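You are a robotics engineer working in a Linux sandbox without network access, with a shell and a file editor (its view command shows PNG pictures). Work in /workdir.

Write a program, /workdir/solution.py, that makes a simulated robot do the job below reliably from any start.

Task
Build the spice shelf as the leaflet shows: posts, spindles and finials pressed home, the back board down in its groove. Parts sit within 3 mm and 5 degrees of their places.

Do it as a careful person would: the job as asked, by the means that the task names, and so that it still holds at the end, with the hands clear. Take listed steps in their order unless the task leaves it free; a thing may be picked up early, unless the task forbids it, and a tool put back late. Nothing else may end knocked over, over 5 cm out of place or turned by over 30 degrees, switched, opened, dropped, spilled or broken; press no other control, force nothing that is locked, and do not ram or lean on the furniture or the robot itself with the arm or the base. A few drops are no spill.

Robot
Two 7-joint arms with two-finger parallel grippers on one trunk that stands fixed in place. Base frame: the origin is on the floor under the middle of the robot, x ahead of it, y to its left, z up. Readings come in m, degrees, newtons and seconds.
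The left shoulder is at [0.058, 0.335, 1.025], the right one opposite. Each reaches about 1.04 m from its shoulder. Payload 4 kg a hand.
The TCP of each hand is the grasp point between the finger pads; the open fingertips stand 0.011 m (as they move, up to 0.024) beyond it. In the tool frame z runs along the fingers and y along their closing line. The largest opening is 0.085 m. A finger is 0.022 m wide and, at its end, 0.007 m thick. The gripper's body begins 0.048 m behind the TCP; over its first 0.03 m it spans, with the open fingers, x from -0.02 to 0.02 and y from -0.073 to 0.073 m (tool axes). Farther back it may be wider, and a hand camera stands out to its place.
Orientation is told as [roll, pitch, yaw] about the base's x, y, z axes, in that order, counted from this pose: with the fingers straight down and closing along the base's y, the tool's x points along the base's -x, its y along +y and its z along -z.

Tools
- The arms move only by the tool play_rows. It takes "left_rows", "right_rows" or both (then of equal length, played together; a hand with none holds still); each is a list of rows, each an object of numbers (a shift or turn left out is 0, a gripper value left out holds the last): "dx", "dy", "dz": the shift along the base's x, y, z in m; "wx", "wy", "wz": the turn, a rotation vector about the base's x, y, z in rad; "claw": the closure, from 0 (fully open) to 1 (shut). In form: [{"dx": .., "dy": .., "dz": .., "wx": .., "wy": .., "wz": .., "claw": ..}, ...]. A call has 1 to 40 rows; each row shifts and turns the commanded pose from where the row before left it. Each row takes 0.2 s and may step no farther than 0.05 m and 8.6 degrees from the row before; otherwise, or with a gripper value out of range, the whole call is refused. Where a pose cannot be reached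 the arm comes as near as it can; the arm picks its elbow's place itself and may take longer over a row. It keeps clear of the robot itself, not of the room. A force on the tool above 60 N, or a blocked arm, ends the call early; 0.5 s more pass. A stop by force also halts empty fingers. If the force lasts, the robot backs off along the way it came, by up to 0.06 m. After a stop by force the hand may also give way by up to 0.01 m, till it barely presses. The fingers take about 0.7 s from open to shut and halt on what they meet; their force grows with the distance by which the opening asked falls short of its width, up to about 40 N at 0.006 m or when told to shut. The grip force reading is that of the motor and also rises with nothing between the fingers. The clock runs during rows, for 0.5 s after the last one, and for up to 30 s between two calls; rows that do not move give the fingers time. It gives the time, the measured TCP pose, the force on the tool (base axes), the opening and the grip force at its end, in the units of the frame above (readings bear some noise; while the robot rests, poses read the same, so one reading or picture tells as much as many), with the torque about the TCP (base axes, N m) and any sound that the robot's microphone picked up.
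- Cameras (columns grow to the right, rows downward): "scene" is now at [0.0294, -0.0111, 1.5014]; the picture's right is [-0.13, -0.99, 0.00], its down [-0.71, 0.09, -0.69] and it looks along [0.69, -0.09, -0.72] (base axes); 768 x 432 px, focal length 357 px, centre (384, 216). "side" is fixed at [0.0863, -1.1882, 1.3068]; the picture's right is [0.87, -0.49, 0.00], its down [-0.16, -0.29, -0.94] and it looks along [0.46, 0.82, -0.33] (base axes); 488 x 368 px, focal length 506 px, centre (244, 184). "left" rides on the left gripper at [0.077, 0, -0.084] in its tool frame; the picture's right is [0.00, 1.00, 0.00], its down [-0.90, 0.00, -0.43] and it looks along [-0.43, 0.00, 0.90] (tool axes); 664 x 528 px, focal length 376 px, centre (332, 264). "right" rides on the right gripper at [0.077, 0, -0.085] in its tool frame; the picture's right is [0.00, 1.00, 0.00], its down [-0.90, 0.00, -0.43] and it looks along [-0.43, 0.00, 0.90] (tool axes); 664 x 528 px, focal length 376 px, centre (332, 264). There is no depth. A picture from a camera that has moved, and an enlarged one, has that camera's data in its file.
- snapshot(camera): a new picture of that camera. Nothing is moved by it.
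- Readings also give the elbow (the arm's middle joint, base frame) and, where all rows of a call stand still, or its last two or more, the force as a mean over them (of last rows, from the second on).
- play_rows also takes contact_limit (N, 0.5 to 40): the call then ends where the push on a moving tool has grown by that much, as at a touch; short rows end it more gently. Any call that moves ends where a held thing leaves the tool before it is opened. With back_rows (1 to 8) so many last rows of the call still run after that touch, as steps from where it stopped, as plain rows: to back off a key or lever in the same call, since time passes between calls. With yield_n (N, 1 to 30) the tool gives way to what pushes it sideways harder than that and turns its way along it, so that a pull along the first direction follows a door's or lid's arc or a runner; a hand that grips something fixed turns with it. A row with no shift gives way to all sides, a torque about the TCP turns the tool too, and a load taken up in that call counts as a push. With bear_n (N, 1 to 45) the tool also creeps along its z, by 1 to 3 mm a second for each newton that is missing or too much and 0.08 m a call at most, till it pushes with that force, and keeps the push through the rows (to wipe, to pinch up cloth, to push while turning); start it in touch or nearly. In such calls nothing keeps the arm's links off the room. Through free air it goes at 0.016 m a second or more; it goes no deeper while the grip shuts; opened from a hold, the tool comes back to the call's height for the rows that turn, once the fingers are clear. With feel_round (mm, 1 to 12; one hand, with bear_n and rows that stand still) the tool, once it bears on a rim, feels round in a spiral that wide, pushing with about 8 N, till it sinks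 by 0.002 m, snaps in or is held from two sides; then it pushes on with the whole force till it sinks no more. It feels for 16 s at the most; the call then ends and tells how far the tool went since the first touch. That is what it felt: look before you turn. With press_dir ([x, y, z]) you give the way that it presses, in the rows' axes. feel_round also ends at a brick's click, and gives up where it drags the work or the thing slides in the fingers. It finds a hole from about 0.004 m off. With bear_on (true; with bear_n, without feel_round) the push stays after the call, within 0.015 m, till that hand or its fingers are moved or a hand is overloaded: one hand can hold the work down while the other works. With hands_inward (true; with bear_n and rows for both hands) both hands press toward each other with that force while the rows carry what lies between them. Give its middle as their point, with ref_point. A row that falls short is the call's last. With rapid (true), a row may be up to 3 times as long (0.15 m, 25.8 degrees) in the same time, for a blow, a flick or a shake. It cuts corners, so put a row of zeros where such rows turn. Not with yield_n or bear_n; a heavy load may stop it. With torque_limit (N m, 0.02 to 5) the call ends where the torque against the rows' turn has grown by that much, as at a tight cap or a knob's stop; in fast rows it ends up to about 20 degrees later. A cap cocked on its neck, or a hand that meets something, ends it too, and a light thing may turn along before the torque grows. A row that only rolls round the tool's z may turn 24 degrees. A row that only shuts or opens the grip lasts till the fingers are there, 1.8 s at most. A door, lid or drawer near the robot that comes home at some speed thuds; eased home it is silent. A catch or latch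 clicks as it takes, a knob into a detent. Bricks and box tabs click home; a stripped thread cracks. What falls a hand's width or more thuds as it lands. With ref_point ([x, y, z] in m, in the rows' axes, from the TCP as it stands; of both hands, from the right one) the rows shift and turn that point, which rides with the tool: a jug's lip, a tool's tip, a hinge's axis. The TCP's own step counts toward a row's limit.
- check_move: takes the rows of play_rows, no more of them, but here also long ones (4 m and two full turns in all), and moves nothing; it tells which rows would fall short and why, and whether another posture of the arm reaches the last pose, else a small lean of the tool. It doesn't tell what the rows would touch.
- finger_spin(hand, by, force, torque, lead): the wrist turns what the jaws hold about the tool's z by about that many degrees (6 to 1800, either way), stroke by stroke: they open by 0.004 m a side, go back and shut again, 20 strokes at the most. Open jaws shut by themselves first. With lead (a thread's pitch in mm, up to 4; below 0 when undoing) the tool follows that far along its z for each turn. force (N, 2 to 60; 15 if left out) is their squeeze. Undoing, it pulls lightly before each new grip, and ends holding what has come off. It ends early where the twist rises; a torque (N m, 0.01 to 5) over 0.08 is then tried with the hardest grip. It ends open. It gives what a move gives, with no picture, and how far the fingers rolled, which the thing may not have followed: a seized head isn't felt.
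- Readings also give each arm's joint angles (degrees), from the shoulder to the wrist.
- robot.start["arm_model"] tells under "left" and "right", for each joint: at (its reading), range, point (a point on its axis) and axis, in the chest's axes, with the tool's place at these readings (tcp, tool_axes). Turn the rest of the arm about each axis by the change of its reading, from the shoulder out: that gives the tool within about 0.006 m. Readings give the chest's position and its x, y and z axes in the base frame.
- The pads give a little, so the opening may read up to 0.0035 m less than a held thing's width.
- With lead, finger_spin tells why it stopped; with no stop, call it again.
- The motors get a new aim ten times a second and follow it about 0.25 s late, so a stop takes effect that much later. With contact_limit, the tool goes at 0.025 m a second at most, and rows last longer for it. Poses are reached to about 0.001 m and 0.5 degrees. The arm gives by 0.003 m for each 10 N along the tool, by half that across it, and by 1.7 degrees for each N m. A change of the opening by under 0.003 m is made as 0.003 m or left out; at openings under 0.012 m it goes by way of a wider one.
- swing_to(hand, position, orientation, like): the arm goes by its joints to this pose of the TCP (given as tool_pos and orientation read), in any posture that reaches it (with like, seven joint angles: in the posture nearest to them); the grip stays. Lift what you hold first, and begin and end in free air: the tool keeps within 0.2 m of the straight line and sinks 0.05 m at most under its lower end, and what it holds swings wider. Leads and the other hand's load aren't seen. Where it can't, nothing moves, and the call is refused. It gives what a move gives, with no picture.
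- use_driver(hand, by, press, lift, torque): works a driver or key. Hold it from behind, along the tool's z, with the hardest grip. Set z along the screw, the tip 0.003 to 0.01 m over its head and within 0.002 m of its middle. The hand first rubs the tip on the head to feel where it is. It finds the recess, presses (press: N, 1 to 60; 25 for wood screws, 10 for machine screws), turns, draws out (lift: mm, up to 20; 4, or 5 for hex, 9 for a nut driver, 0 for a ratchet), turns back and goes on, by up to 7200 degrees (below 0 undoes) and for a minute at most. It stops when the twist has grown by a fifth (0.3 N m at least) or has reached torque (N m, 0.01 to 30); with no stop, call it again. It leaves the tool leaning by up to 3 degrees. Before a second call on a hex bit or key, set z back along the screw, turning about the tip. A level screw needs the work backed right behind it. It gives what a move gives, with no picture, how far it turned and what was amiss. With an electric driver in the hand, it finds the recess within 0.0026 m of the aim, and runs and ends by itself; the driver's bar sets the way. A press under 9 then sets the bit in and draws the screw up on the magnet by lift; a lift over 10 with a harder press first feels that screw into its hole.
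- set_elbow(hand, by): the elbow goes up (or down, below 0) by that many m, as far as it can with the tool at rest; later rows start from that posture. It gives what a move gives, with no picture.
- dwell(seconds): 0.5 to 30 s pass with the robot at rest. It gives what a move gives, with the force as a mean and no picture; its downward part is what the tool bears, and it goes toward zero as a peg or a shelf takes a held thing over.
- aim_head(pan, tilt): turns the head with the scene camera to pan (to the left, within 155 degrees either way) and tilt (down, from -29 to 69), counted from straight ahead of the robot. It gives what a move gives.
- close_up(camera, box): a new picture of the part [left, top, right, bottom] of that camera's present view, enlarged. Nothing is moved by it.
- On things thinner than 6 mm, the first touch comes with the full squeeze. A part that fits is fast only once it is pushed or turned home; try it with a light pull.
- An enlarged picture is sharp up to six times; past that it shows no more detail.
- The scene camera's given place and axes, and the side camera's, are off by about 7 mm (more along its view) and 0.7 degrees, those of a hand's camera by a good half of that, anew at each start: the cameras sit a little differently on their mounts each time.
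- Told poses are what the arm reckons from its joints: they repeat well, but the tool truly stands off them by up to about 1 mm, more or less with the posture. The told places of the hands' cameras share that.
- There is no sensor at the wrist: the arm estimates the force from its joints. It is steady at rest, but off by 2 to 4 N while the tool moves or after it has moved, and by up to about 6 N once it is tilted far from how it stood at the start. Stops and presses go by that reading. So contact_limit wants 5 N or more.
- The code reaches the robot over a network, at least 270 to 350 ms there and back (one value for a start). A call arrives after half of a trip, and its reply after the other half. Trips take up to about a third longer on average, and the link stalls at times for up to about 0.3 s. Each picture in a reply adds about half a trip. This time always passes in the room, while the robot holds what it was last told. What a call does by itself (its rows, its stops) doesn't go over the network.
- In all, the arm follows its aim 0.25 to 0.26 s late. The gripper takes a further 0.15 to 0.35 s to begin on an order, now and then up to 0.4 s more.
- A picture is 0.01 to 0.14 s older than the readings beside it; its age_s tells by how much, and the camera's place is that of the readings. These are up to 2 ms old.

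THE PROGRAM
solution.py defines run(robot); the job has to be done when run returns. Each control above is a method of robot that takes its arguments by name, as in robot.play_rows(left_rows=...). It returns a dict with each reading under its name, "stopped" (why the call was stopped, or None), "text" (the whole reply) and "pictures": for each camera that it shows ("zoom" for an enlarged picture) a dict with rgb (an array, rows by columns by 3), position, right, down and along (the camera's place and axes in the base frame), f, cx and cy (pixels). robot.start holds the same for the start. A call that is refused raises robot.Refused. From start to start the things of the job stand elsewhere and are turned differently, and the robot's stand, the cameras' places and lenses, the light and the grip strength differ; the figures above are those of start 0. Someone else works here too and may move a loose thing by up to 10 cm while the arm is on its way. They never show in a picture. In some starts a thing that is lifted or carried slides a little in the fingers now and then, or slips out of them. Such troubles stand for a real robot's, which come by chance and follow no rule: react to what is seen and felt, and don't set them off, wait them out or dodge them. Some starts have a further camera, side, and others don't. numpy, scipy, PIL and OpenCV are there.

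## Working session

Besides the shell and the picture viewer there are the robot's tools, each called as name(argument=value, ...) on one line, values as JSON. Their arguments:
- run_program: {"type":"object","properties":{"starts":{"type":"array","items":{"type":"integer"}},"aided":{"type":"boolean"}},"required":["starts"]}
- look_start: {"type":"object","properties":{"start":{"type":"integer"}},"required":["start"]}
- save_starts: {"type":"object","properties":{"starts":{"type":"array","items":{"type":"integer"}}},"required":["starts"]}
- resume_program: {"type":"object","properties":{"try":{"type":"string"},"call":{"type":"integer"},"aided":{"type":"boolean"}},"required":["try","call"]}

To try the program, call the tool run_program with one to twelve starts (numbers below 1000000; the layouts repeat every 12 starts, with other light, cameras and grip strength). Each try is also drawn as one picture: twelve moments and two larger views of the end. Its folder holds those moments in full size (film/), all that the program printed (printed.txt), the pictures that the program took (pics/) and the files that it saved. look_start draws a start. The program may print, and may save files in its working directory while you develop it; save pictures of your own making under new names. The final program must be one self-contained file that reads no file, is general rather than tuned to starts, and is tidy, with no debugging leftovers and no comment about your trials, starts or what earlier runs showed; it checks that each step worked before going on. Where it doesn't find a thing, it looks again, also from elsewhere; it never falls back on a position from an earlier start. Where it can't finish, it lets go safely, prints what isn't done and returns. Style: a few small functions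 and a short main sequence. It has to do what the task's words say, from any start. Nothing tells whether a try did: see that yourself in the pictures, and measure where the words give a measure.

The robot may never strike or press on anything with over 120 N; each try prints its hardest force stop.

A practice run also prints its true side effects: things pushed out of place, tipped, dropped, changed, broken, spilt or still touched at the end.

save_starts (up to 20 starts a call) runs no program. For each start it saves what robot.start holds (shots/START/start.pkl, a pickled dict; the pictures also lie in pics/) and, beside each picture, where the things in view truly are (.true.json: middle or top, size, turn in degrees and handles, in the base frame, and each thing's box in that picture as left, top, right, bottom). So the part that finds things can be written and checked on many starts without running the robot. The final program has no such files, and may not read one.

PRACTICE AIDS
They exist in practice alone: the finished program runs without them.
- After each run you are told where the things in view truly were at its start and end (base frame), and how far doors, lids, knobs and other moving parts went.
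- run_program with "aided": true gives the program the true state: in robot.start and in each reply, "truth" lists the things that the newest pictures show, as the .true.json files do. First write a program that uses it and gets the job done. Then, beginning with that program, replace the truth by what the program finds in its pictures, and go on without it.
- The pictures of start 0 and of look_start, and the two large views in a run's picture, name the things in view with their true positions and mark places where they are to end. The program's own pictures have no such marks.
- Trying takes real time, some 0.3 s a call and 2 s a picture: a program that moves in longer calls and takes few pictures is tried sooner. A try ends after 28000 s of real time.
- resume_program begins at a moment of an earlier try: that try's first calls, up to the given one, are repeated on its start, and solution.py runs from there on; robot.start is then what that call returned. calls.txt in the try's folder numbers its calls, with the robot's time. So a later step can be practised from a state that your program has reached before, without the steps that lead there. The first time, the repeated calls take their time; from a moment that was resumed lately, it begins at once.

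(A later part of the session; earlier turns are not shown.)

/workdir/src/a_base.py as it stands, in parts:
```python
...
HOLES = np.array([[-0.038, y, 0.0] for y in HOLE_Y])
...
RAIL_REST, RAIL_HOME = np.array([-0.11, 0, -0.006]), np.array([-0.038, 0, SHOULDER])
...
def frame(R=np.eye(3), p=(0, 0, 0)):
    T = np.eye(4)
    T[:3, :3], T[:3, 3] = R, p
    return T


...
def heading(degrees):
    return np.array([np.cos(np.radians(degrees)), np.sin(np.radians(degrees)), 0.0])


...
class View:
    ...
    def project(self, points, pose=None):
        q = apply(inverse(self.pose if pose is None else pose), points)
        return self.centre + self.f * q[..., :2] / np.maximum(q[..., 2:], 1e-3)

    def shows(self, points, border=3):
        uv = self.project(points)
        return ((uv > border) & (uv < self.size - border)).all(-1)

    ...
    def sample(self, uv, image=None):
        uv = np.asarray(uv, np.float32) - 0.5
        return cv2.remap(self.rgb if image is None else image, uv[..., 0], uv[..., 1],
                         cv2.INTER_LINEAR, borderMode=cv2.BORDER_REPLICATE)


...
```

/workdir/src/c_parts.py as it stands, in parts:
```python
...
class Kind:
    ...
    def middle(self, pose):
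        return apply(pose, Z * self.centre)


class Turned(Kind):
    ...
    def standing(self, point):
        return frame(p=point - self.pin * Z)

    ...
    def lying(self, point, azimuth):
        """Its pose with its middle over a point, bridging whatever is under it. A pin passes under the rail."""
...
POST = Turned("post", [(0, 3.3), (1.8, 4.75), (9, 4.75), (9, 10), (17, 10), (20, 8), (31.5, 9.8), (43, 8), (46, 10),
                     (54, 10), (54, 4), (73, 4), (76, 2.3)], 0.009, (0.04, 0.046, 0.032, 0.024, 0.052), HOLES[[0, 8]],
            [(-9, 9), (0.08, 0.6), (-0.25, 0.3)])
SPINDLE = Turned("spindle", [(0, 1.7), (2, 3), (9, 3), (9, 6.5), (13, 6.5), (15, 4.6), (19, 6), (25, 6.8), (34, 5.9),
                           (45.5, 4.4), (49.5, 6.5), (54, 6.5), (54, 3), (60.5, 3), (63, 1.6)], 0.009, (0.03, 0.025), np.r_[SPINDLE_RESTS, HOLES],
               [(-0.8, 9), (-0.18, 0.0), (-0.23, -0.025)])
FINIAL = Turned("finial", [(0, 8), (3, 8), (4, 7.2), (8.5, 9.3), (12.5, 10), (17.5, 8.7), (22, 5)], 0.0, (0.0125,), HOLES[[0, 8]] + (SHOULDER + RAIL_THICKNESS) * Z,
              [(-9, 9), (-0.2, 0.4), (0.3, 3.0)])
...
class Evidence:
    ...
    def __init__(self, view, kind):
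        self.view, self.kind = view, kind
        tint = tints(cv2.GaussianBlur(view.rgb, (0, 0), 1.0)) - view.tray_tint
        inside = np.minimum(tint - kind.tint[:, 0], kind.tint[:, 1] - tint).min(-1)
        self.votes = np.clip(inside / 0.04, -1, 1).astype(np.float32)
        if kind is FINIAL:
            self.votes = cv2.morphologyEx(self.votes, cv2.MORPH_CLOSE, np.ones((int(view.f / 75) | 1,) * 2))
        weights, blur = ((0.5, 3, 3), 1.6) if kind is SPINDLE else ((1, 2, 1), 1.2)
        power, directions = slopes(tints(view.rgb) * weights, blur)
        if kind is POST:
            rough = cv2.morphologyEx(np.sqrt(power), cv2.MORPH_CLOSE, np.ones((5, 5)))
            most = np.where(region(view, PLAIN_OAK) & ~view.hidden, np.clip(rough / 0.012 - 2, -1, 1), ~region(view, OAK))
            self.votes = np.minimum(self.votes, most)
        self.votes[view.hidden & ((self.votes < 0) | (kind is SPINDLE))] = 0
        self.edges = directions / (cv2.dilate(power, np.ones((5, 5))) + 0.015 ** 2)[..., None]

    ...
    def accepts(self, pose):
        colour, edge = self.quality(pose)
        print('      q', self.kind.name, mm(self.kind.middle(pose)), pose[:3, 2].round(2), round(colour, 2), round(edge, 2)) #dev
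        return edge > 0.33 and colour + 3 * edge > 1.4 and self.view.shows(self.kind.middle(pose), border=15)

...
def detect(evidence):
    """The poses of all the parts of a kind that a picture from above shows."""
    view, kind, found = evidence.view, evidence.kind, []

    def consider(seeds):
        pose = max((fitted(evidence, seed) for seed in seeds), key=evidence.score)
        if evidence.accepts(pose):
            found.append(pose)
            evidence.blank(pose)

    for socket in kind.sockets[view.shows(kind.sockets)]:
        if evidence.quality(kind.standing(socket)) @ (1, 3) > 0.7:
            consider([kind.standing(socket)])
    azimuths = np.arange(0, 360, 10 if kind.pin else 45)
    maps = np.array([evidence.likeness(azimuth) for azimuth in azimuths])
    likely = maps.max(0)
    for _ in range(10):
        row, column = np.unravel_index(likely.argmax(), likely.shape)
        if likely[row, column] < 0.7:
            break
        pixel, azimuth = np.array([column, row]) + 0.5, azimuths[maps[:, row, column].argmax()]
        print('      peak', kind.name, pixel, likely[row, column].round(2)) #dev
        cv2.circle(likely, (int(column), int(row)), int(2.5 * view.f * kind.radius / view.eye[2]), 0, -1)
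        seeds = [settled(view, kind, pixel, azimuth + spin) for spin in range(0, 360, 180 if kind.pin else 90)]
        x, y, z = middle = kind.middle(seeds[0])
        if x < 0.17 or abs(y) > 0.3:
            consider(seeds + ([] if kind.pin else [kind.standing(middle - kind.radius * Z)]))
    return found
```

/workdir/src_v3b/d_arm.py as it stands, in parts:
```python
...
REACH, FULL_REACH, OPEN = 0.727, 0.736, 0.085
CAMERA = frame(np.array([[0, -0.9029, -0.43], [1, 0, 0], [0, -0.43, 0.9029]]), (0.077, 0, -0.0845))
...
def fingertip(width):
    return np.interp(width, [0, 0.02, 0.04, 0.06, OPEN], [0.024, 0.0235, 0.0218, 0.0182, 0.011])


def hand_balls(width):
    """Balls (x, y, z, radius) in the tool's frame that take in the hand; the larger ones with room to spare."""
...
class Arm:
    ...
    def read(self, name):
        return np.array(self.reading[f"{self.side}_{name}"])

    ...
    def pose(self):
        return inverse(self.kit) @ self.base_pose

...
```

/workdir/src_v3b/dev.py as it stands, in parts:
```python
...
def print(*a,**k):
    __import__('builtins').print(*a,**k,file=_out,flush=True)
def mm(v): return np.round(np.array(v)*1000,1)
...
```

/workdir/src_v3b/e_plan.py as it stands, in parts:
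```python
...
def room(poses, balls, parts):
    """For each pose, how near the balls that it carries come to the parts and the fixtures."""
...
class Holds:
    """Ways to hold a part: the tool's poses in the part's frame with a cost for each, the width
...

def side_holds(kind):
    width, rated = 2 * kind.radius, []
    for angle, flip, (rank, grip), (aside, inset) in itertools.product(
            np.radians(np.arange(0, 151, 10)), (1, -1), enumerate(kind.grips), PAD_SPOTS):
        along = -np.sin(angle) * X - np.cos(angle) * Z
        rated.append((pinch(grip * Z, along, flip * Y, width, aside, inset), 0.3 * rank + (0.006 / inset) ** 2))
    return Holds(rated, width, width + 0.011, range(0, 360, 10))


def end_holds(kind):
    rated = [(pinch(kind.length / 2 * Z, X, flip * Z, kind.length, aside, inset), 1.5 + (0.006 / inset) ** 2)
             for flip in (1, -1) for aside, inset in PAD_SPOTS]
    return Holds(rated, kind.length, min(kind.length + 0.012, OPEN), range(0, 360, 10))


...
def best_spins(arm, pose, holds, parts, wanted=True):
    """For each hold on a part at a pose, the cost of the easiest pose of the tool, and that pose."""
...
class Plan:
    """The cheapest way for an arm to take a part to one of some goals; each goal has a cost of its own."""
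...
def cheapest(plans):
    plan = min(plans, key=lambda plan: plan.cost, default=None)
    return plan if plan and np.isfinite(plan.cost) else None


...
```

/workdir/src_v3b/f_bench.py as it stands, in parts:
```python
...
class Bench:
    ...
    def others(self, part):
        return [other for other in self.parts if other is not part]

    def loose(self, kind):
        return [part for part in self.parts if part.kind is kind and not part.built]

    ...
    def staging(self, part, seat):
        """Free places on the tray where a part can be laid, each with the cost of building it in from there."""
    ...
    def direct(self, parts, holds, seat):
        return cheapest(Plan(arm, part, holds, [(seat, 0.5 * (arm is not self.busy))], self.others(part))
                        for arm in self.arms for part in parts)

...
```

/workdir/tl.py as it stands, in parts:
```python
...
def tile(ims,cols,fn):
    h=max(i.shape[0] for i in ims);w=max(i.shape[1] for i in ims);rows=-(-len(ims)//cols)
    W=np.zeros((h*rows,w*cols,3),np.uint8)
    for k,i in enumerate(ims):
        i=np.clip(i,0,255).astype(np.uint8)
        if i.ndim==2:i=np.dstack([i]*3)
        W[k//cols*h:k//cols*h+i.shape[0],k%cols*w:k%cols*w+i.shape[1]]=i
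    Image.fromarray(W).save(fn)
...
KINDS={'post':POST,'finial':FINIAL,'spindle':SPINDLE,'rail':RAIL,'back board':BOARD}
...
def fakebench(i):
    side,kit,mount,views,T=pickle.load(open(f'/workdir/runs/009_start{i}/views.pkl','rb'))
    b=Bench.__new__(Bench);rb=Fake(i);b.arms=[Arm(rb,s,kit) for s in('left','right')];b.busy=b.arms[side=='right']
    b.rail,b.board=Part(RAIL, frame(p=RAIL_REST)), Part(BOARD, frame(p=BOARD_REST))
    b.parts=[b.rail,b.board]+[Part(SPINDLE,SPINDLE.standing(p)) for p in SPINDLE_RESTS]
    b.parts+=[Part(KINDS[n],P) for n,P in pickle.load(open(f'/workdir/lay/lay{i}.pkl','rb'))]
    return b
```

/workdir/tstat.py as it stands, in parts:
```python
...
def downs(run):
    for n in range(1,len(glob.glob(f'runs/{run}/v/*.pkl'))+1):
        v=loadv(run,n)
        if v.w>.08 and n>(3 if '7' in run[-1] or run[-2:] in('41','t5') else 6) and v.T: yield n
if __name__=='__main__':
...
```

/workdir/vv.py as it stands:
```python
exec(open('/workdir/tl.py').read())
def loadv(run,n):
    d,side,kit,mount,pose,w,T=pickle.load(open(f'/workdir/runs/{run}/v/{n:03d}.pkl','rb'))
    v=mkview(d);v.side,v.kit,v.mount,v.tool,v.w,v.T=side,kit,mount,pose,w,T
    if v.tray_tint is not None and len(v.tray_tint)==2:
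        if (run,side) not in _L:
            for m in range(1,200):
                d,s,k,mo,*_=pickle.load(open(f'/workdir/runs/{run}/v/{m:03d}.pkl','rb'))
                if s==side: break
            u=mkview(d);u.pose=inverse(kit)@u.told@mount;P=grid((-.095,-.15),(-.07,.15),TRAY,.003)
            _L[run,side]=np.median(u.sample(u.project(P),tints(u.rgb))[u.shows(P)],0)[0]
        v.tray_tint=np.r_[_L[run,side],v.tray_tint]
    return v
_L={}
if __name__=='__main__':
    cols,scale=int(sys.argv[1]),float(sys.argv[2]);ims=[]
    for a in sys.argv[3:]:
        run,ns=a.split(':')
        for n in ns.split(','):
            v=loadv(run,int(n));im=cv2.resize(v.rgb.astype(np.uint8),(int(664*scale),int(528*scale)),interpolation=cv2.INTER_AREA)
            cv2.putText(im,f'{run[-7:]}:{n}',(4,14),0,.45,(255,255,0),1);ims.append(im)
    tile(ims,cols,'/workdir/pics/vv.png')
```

View /workdir/pics/t.png

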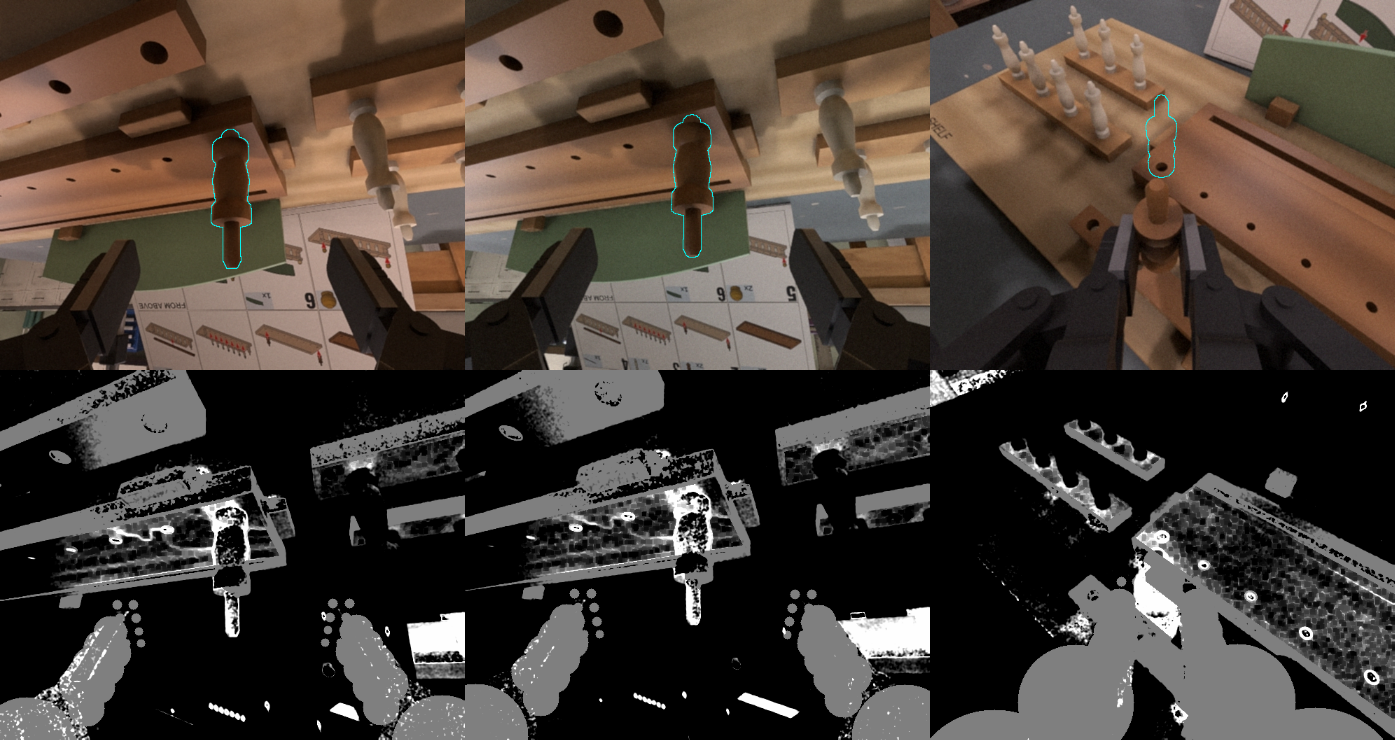

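```bash
cd /workdir && sed -i 's/rough = cv2.morphologyEx(np.sqrt(power), cv2.MORPH_CLOSE, np.ones((5, 5)))/rough = cv2.morphologyEx(np.sqrt(power), cv2.MORPH_CLOSE, np.ones((int(0.0045 * view.f \/ view.eye[2]) | 1,) * 2))/; s/return edge > 0.33 and/return edge > 0.28 and/' src/c_parts.py && sed -i 's/if v.w>.08 and n>/if v.w>.08 and v.pose[2,2]<-.85 and n>/' tstat.py && (python3 tstat.py spindle 015_start{0,7,3,11} 014_start{9,16,22,23,25,32,41}; python3 tstat.py finial 015_start{0,7,3,11} 014_start{9,15,16,22,23,25,32,41}) | sed 's/  */ /g;s/\[ /[/g' | cut -c1-900
```

```text
77 views 149 true 70 false
worst true: 15/7:25 [6 83 7] -0.00 0.01; 15/7:25 [1 84 7] -0.13 0.07; 5/11:15 [-90 22 -11] -0.16 0.10; 5/11:21 [-87 21 -11] 0.20 0.12; 5/11:25 [-88 22 -11] 0.30 0.13; 4/23:38 [-38 120 22] -0.03 0.28; 4/32:38 [-38 121 22] -0.01 0.28; 5/11:29 [-87 18 -11] 0.60 0.15; 15/7:7 [35 302 16] 0.29 0.29; 15/7:27 [-88 -104 -11] 0.59 0.32*; 15/3:10 [-40 371 16] 0.56 0.34*; 5/11:30 [-65 -26 -11] 0.66 0.32*; 15/3:15 [36 302 16] 0.45 0.49*; 15/3:15 [-39 325 16] 0.53 0.47*
best false: 5/11:11 [204 -294 -23] 0.86 0.29*; 15/7:27 [-484 -127 -23] 0.94 0.12; 5/11:27 [-139 384 -11] 0.44 0.24; 15/0:15 [-138 12 -3] 0.00 0.39; 15/7:4 [46 -146 7] 0.00 0.38; 15/7:26 [19 -146 7] 0.00 0.38; 5/11:27 [131 317 -11] 0.23 0.30; 5/11:27 [-139 377 -11] 0.42 0.23; 15/3:11 [-149 -8 -14] -0.00 0.37; 4/25:7 [-97 -174 12] 0.00 0.37; 4/25:7 [-136 -92 -11] -0.19 0.43; 4/25:7 [-89 -177 4] -0.03 0.37
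accepted, off: 15/7:12 [-43 25 7] 0.97 0.54* d11; 15/7:18 [-43 24 7] 0.97 0.54* d11; 15/7:23 [-43 24 7] 0.97 0.54* d11; 15/7:25 [-41 25 7] 0.89 0.46* d11; 15/7:27 [-90 72 4] 0.57 0.30* d17; 15/7:28 [-47 28 7] 0.93 0.52* d12; 15/3:21 [-79 156 -11] 0.88 0.41* d6; 15/3:25 [-80 157 -11] 0.84 0.39* d5; 15/3:27 [-80 153 -11] 0.62 0.31* d5; 15/3:29 [-76 159 -11] 0.74 0.34* d8; 15/3:30 [-82 159 -11] 0.81 0.35* d7; 5/11:21 [-79 15 9] 0.76 0.34* d8; 5/11:21 [-76 59 -11] 0.99 0.50* d7; 5/11:25 [-81 16 9] 0.80 0.29* d10; 5/11:25 [-77 61 -11] 0.99 0.50* d6; 5/11:26 [-76 59 -11] 0.98 0.36* d6; 5/11:29 [-72 62 -11] 0.95 0.39* d7
missed 85 15/7:7 [35 300 17]; 15/7:12 [-42 27 18]; 15/7:18 [-42 27 18]; 15/7:19 [-69 88 -11]; 15/7:23 [-42 27 18]; 15/7:27 [-87 78 -11]; 15/7:28 [-92 -106 -11]; 15/7:28 [-42 27 18]; 15/3:15 [-50 186 4]; 15/3:21 [-80 156 -5]; 15/3:29 [-80 154 -6]; 15/3:29 [-95 184 -12]; 15/3:30 [-80 154 -6]; 15/3:30 [-82 48 -12]; 15/3:30 [-43 57 6]; 5/11:21 [-82 13 1]; 5/11:21 [-75 61 -5]; 5/11:21 [-88 21 -12]; 5/11:22 [-82 13 1]; 5/11:22 [-88 21 -12]; 5/11:25 [-82 12 0]; 5/11:25 [-89 20 -13]; 5/11:26 [-82 12 0]; 5/11:26 [-89 20 -13]; 5/11:29 [-82 12 0]; 5/11:29 [-76 60 -6]; 5/11:29 [-89 20 -13]; 5/11:30 [-76 60 -6]; 5/11:30 [-89 20 -13]; 5/11:30 [3 183 4]
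78 views 83 true 39 false
worst true: 4/41:52 [-39 162 68] 0.13 0.25; 4/41:43 [-37 -207 -8] 0.13 0.30; 15/7:28 [-67 89 -8] 0.82 0.29*; 5/11:29 [-98 -196 -7] 0.73 0.41*; 4/22:15 [-83 -270 -7] 0.72 0.42*; 5/11:28 [-95 -196 -7] 0.84 0.40*; 14/9:10 [-196 11 -20] 0.58 0.49*; 15/0:10 [-204 -107 -20] 0.60 0.51*; 14/9:10 [-46 -330 -7] 0.79 0.48*; 4/25:7 [-135 -265 -7] 0.69 0.51*; 15/7:25 [-67 89 -8] 0.87 0.45*; 14/9:8 [-46 -330 -7] 0.78 0.48*; 4/16:7 [-69 -227 -7] 0.79 0.49*; 14/9:9 [-46 -331 -7] 0.78 0.49*
best false: 4/25:37 [-37 -160 10] 0.20 0.37; 4/41:43 [-38 -159 10] 0.13 0.37; 4/23:38 [-37 -159 10] 0.03 0.38; 14/9:41 [-38 -159 10] 0.08 0.36; 4/22:43 [-36 -159 10] 0.03 0.36; 15/7:8 [-338 -198 -20] 0.00 0.35; 15/7:24 [-340 -195 -20] 0.00 0.35; 4/25:46 [-14 -217 -8] 0.00 0.33; 15/7:13 [-342 -198 -20] 0.00 0.32; 4/22:52 [-25 -233 -8] 0.00 0.32; 4/16:51 [-15 -230 -8] 0.00 0.32; 15/7:19 [-336 -195 -20] 0.00 0.32
accepted, off: 
missed 6 15/7:24 [-66 90 -7]; 15/3:28 [-119 -202 -7]; 5/11:11 [-117 -259 -8]; 5/11:26 [-114 -258 -8]; 4/41:43 [-36 -206 -6]; 4/41:52 [-40 162 70]
```

```bash
cd /workdir && python3 - <<'E'
p='src/c_parts.py';s=open(p).read()
s=s.replace("return edge > 0.28 and colour + 3 * edge > 1.4 and self.view.shows(self.kind.middle(pose), border=15)","return min(colour, edge) > 0.28 and colour + 3 * edge > 1.4 and self.view.shows(self.kind.middle(pose), border=15)")
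s=s.replace('''        x, y, z = middle = kind.middle(seeds[0])
        if x < 0.17 or abs(y) > 0.3:
''','''        middle = kind.middle(seeds[0])
        if middle[0] < 0.16:
''')
open(p,'w').write(s)
E
cat > tcov.py <<'E'
exec(open('/workdir/tl.py').read())
P_=__import__('builtins').print
def stage(i,kind,rng):
    b=fakebench(i)
    steps=[(POST,HOLES[k]) for k in (8,0)]+[(SPINDLE,h) for h in HOLES[1:8]]+[(FINIAL,HOLES[k]+.057*Z) for k in (8,0)]
    n=rng.choice([k for k,s in enumerate(steps) if s[0] is kind])
    for k,h in steps[:n]:
        p=min(b.loose(k),key=lambda p:abs(p.middle[1]));p.built=True;p.pose=k.standing(h)
    if kind is FINIAL: b.rail.pose=frame(p=RAIL_HOME);b.rail.built=True
    return b,min(b.loose(kind),key=lambda p:abs(p.middle[1])),kind.standing(steps[n][1])
def free(b,part,T):
    k=part.kind;r=k.radii-.0003
    return room(T[None],np.c_[np.zeros((len(r),2)),k.stations+k.centre,r],b.others(part))[0]>-.0005
def stray(b,part,rng):
    k=part.kind;ylim={POST:(-.38,.22),SPINDLE:(-.17,.38),FINIAL:(-.35,.22)}[k]
    while True:
        az=rng.uniform(0,360);p=np.array([rng.normal(-.045,.045),rng.uniform(*ylim),0])
        T=k.lying(p,az)
        if abs(T[2,2])>.5 or not free(b,part,T): continue
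        if rng.random()<.6 and abs(T[2,2])<.01:
            d=np.cross(Z,heading(az))*rng.choice([-1,1])
            for _ in range(rng.integers(5,60)):
                for w in (0,2,-2):
                    U=k.lying(p+.001*d,az+w)
                    if k.middle(U)[2]<k.middle(T)[2]+.0005 and abs(U[2,2])<.01 and free(b,part,U): T=U;p=p+.001*d;az+=w;break
                else: break
        return T
def one(a):
    seed,kn=a;rng=np.random.default_rng(seed);i=[0,1,6,8,5,7,2,3][seed%8];kind=KINDS[kn]
    b,part,seat=stage(i,kind,rng);part.pose=stray(b,part,rng)
    b.parts=[p for p in b.parts];t0=time.time()
    r=TEST(b,part,seat)
    return seed,i,r,mm(part.middle).round().astype(int),round(np.degrees(np.arctan2(part.pose[1,2],part.pose[0,2])))%180,round(part.pose[2,2],1),time.time()-t0
def TEST(b,part,seat):
    if b.direct([part],side_holds(part.kind),seat): return 'direct'
    goals=b.staging(part,seat)
    if not goals: return 'nostage'
    for name,h in (('side',side_holds),('end',end_holds)):
        if cheapest(Plan(arm,part,h(part.kind),goals,b.others(part)) for arm in b.arms): return name
    return 'none'
if __name__=='__main__':
    if len(sys.argv)>3: exec(open(sys.argv[3]).read())
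    from multiprocessing import Pool
    import collections
    with Pool(2) as p: R=p.map(one,[(s,sys.argv[1]) for s in range(int(sys.argv[2]))])
    P_(sys.argv[1],dict(collections.Counter(r[2] for r in R)),'time',np.mean([r[-1] for r in R]).round(1),np.max([r[-1] for r in R]).round(1))
    P_('; '.join('%d L%d %s az%d%s'%(r[0],r[1],r[3],r[4],' s%.1f'%r[5] if r[5] else '') for r in R if r[2] in('none','nostage')))
E
for k in spindle post finial; do python3 tcov.py $k 96 | sed 's/  */ /g;s/\[ /[/g'; done
```

```text
spindle {'end': 13, 'direct': 40, 'none': 19, 'side': 24} time 0.7 1.4
3 L8 [-80 -110 -11] az58; 7 L3 [-90 -167 -11] az108; 10 L6 [-87 -86 -11] az73; 18 L6 [-15 -124 7] az78; 19 L8 [-68 276 -11] az110; 36 L5 [-85 -92 6] az135 s-0.3; 37 L7 [-72 196 -11] az60; 38 L2 [-11 179 7] az90; 39 L3 [-72 196 -11] az82; 47 L3 [-130 -113 -11] az91; 53 L7 [-15 345 -11] az79; 62 L2 [-66 -12 -11] az89; 66 L6 [-65 173 -11] az67; 67 L8 [-10 4 7] az41; 71 L3 [-50 179 7] az10; 81 L1 [-71 164 -11] az74; 82 L6 [-18 -95 7] az108; 86 L2 [-22 38 7] az65; 94 L2 [-51 140 7] az119
post {'direct': 66, 'side': 27, 'none': 2, 'end': 1} time 1.0 3.6
44 L5 [4 -296 -8] az72; 81 L1 [-68 -16 -8] az80
finial {'direct': 28, 'side': 41, 'none': 15, 'end': 12} time 0.5 0.8
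6 L2 [-160 -136 -20] az124; 25 L1 [-3 215 -8] az1; 33 L1 [-13 102 10] az32; 34 L6 [70 20 -8] az134; 35 L8 [-71 166 -8] az147; 38 L2 [-11 12 10] az90; 42 L6 [-14 40 10] az158; 44 L5 [4 -271 -8] az58; 45 L7 [-33 97 10] az4; 53 L7 [-25 104 10] az67; 66 L6 [-67 6 -8] az69; 68 L5 [-13 7 10] az125; 78 L2 [69 34 -8] az117; 86 L2 [-24 -133 10] az63; 87 L3 [-74 -48 -8] az154
```

```bash
cd /workdir && cat > /tmp/t6.py <<'E'
exec(open('/workdir/vv.py').read().split("if __name__")[0])
ims=[]
for run,n,x in (('015_start11',25,.011),('015_start11',25,.007),('015_start3',13,.011)):
    v=loadv(run,n);cam=CAMERA@v.mount;st=.0001
    ys=np.arange(v.w/2-.006,v.w/2+.04,st);zs=np.arange(.03,-.05,-st)
    P=np.stack(np.broadcast_arrays(x,-ys[None],zs[:,None]),-1)
    im=255*(v.sample(v.project(P,cam))/255)**.6
    for b in hand_balls(v.w):
        if b[1]>0 and b[0]>=0: cv2.circle(im,(int((b[1]-ys[0])/st),int((zs[0]-b[2])/st)),max(3,int(b[3]/st)),(0,255,255),1)
    for k in range(0,40,5): c=int((v.w/2+k/1e3-ys[0])/st);im[:15,c]=(255,0,0)
    for k in range(0,60,10): r=int((zs[0]-fingertip(v.w)+k/1e3)/st);im[r,:15]=(255,0,0)
    ims.append(im);print(v.w)
tile(ims,3,'/workdir/pics/t.png')
E
python3 /tmp/t6.py
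```

```text
0.0851
0.0851
0.0248
```

View /workdir/pics/t.png

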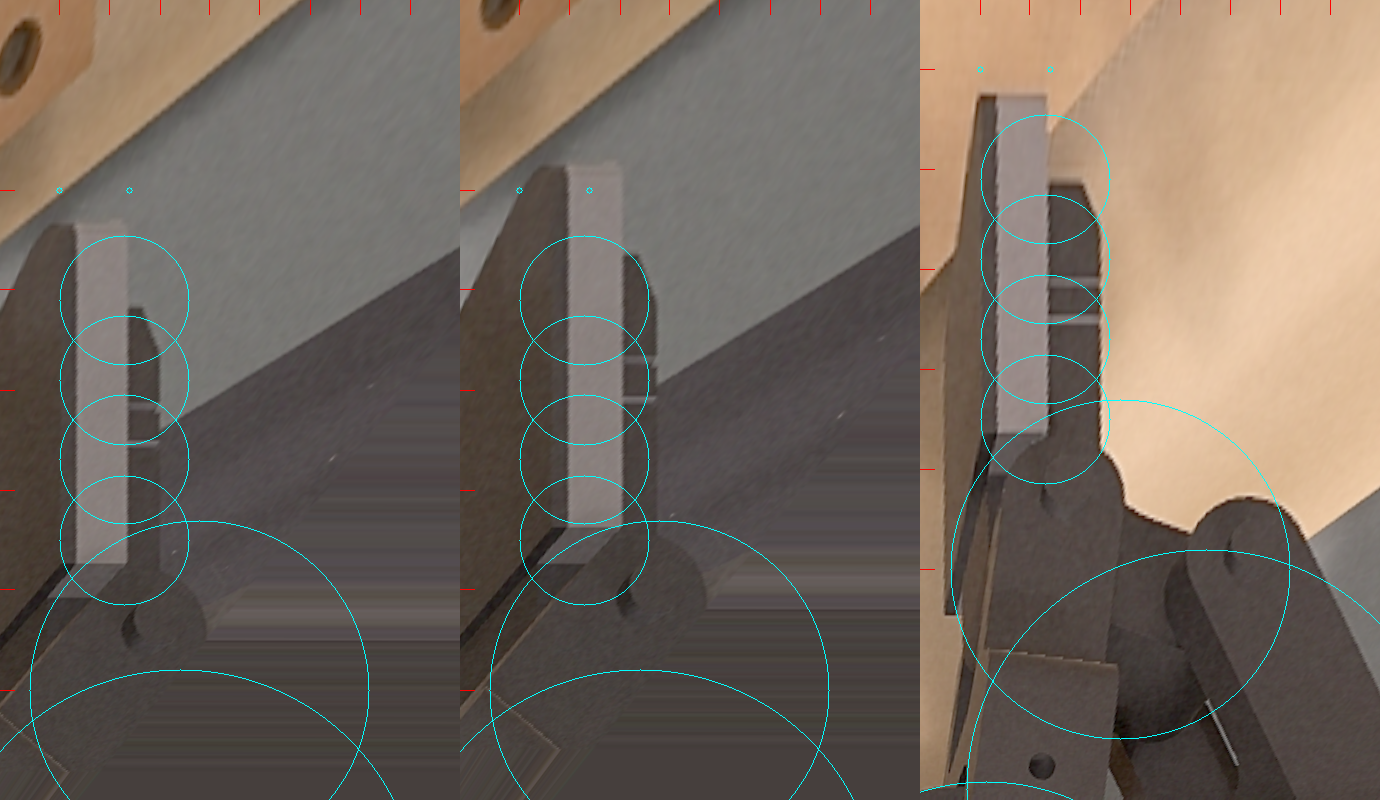

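```bash
cd /workdir && python3 - <<'E'
p='src/c_parts.py';s=open(p).read()
s=s.replace("0.009, (0.03, 0.025), np.r_","0.009, (0.03, 0.025, 0.052, 0.011), np.r_").replace("(0.04, 0.046, 0.032, 0.024, 0.052), HOLES","(0.04, 0.046, 0.032, 0.024, 0.052, 0.013), HOLES")
open(p,'w').write(s)
p='src/e_plan.py';s=open(p).read()
s=s.replace("def side_holds(kind):","def side_holds(kind, spare=0.011):").replace("Holds(rated, width, width + 0.011,","Holds(rated, width, width + spare,")
s=s.replace("def end_holds(kind):","def end_holds(kind, spare=0.011):").replace("min(kind.length + 0.012, OPEN)","min(kind.length + spare, OPEN)")
open(p,'w').write(s)
E
cat > /tmp/tt.py <<'E'
def TEST(b,part,seat):
    goals=b.staging(part,seat)
    if not goals: return 'nostage'
    for spare in (.011,.005):
      for name,h in (('side',side_holds),('end',end_holds)):
        if cheapest(Plan(arm,part,h(part.kind,spare),goals,b.others(part)) for arm in b.arms): return name+str(spare)
    for spare in (.005,):
      for name,h in (('side',side_holds),('end',end_holds)):
        if any(np.isfinite(best_spins(arm,part.pose,h(part.kind,spare),b.others(part))[0].min()) for arm in b.arms): return 'pickonly'
    return 'none'
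E
for k in spindle post finial; do python3 tcov.py $k 96 /tmp/tt.py | sed 's/  */ /g;s/\[ /[/g'; done
```

```text
spindle {'side0.011': 77, 'none': 9, 'end0.011': 8, 'side0.005': 1, 'end0.005': 1} time 1.7 2.7
3 L8 [-80 -110 -11] az58; 10 L6 [-87 -86 -11] az73; 18 L6 [-15 -124 7] az78; 19 L8 [-68 276 -11] az110; 47 L3 [-130 -113 -11] az91; 53 L7 [-15 345 -11] az79; 66 L6 [-65 173 -11] az67; 82 L6 [-18 -95 7] az108; 86 L2 [-22 38 7] az65
post {'side0.011': 93, 'side0.005': 1, 'end0.011': 1, 'none': 1} time 3.3 4.8
81 L1 [-68 -16 -8] az80
finial {'side0.011': 69, 'none': 13, 'side0.005': 1, 'end0.011': 12, 'end0.005': 1} time 0.6 0.8
6 L2 [-160 -136 -20] az124; 33 L1 [-13 102 10] az32; 34 L6 [70 20 -8] az134; 35 L8 [-71 166 -8] az147; 38 L2 [-11 12 10] az90; 42 L6 [-14 40 10] az158; 45 L7 [-33 97 10] az4; 53 L7 [-25 104 10] az67; 66 L6 [-67 6 -8] az69; 68 L5 [-13 7 10] az125; 78 L2 [69 34 -8] az117; 86 L2 [-24 -133 10] az63; 87 L3 [-74 -48 -8] az154
```

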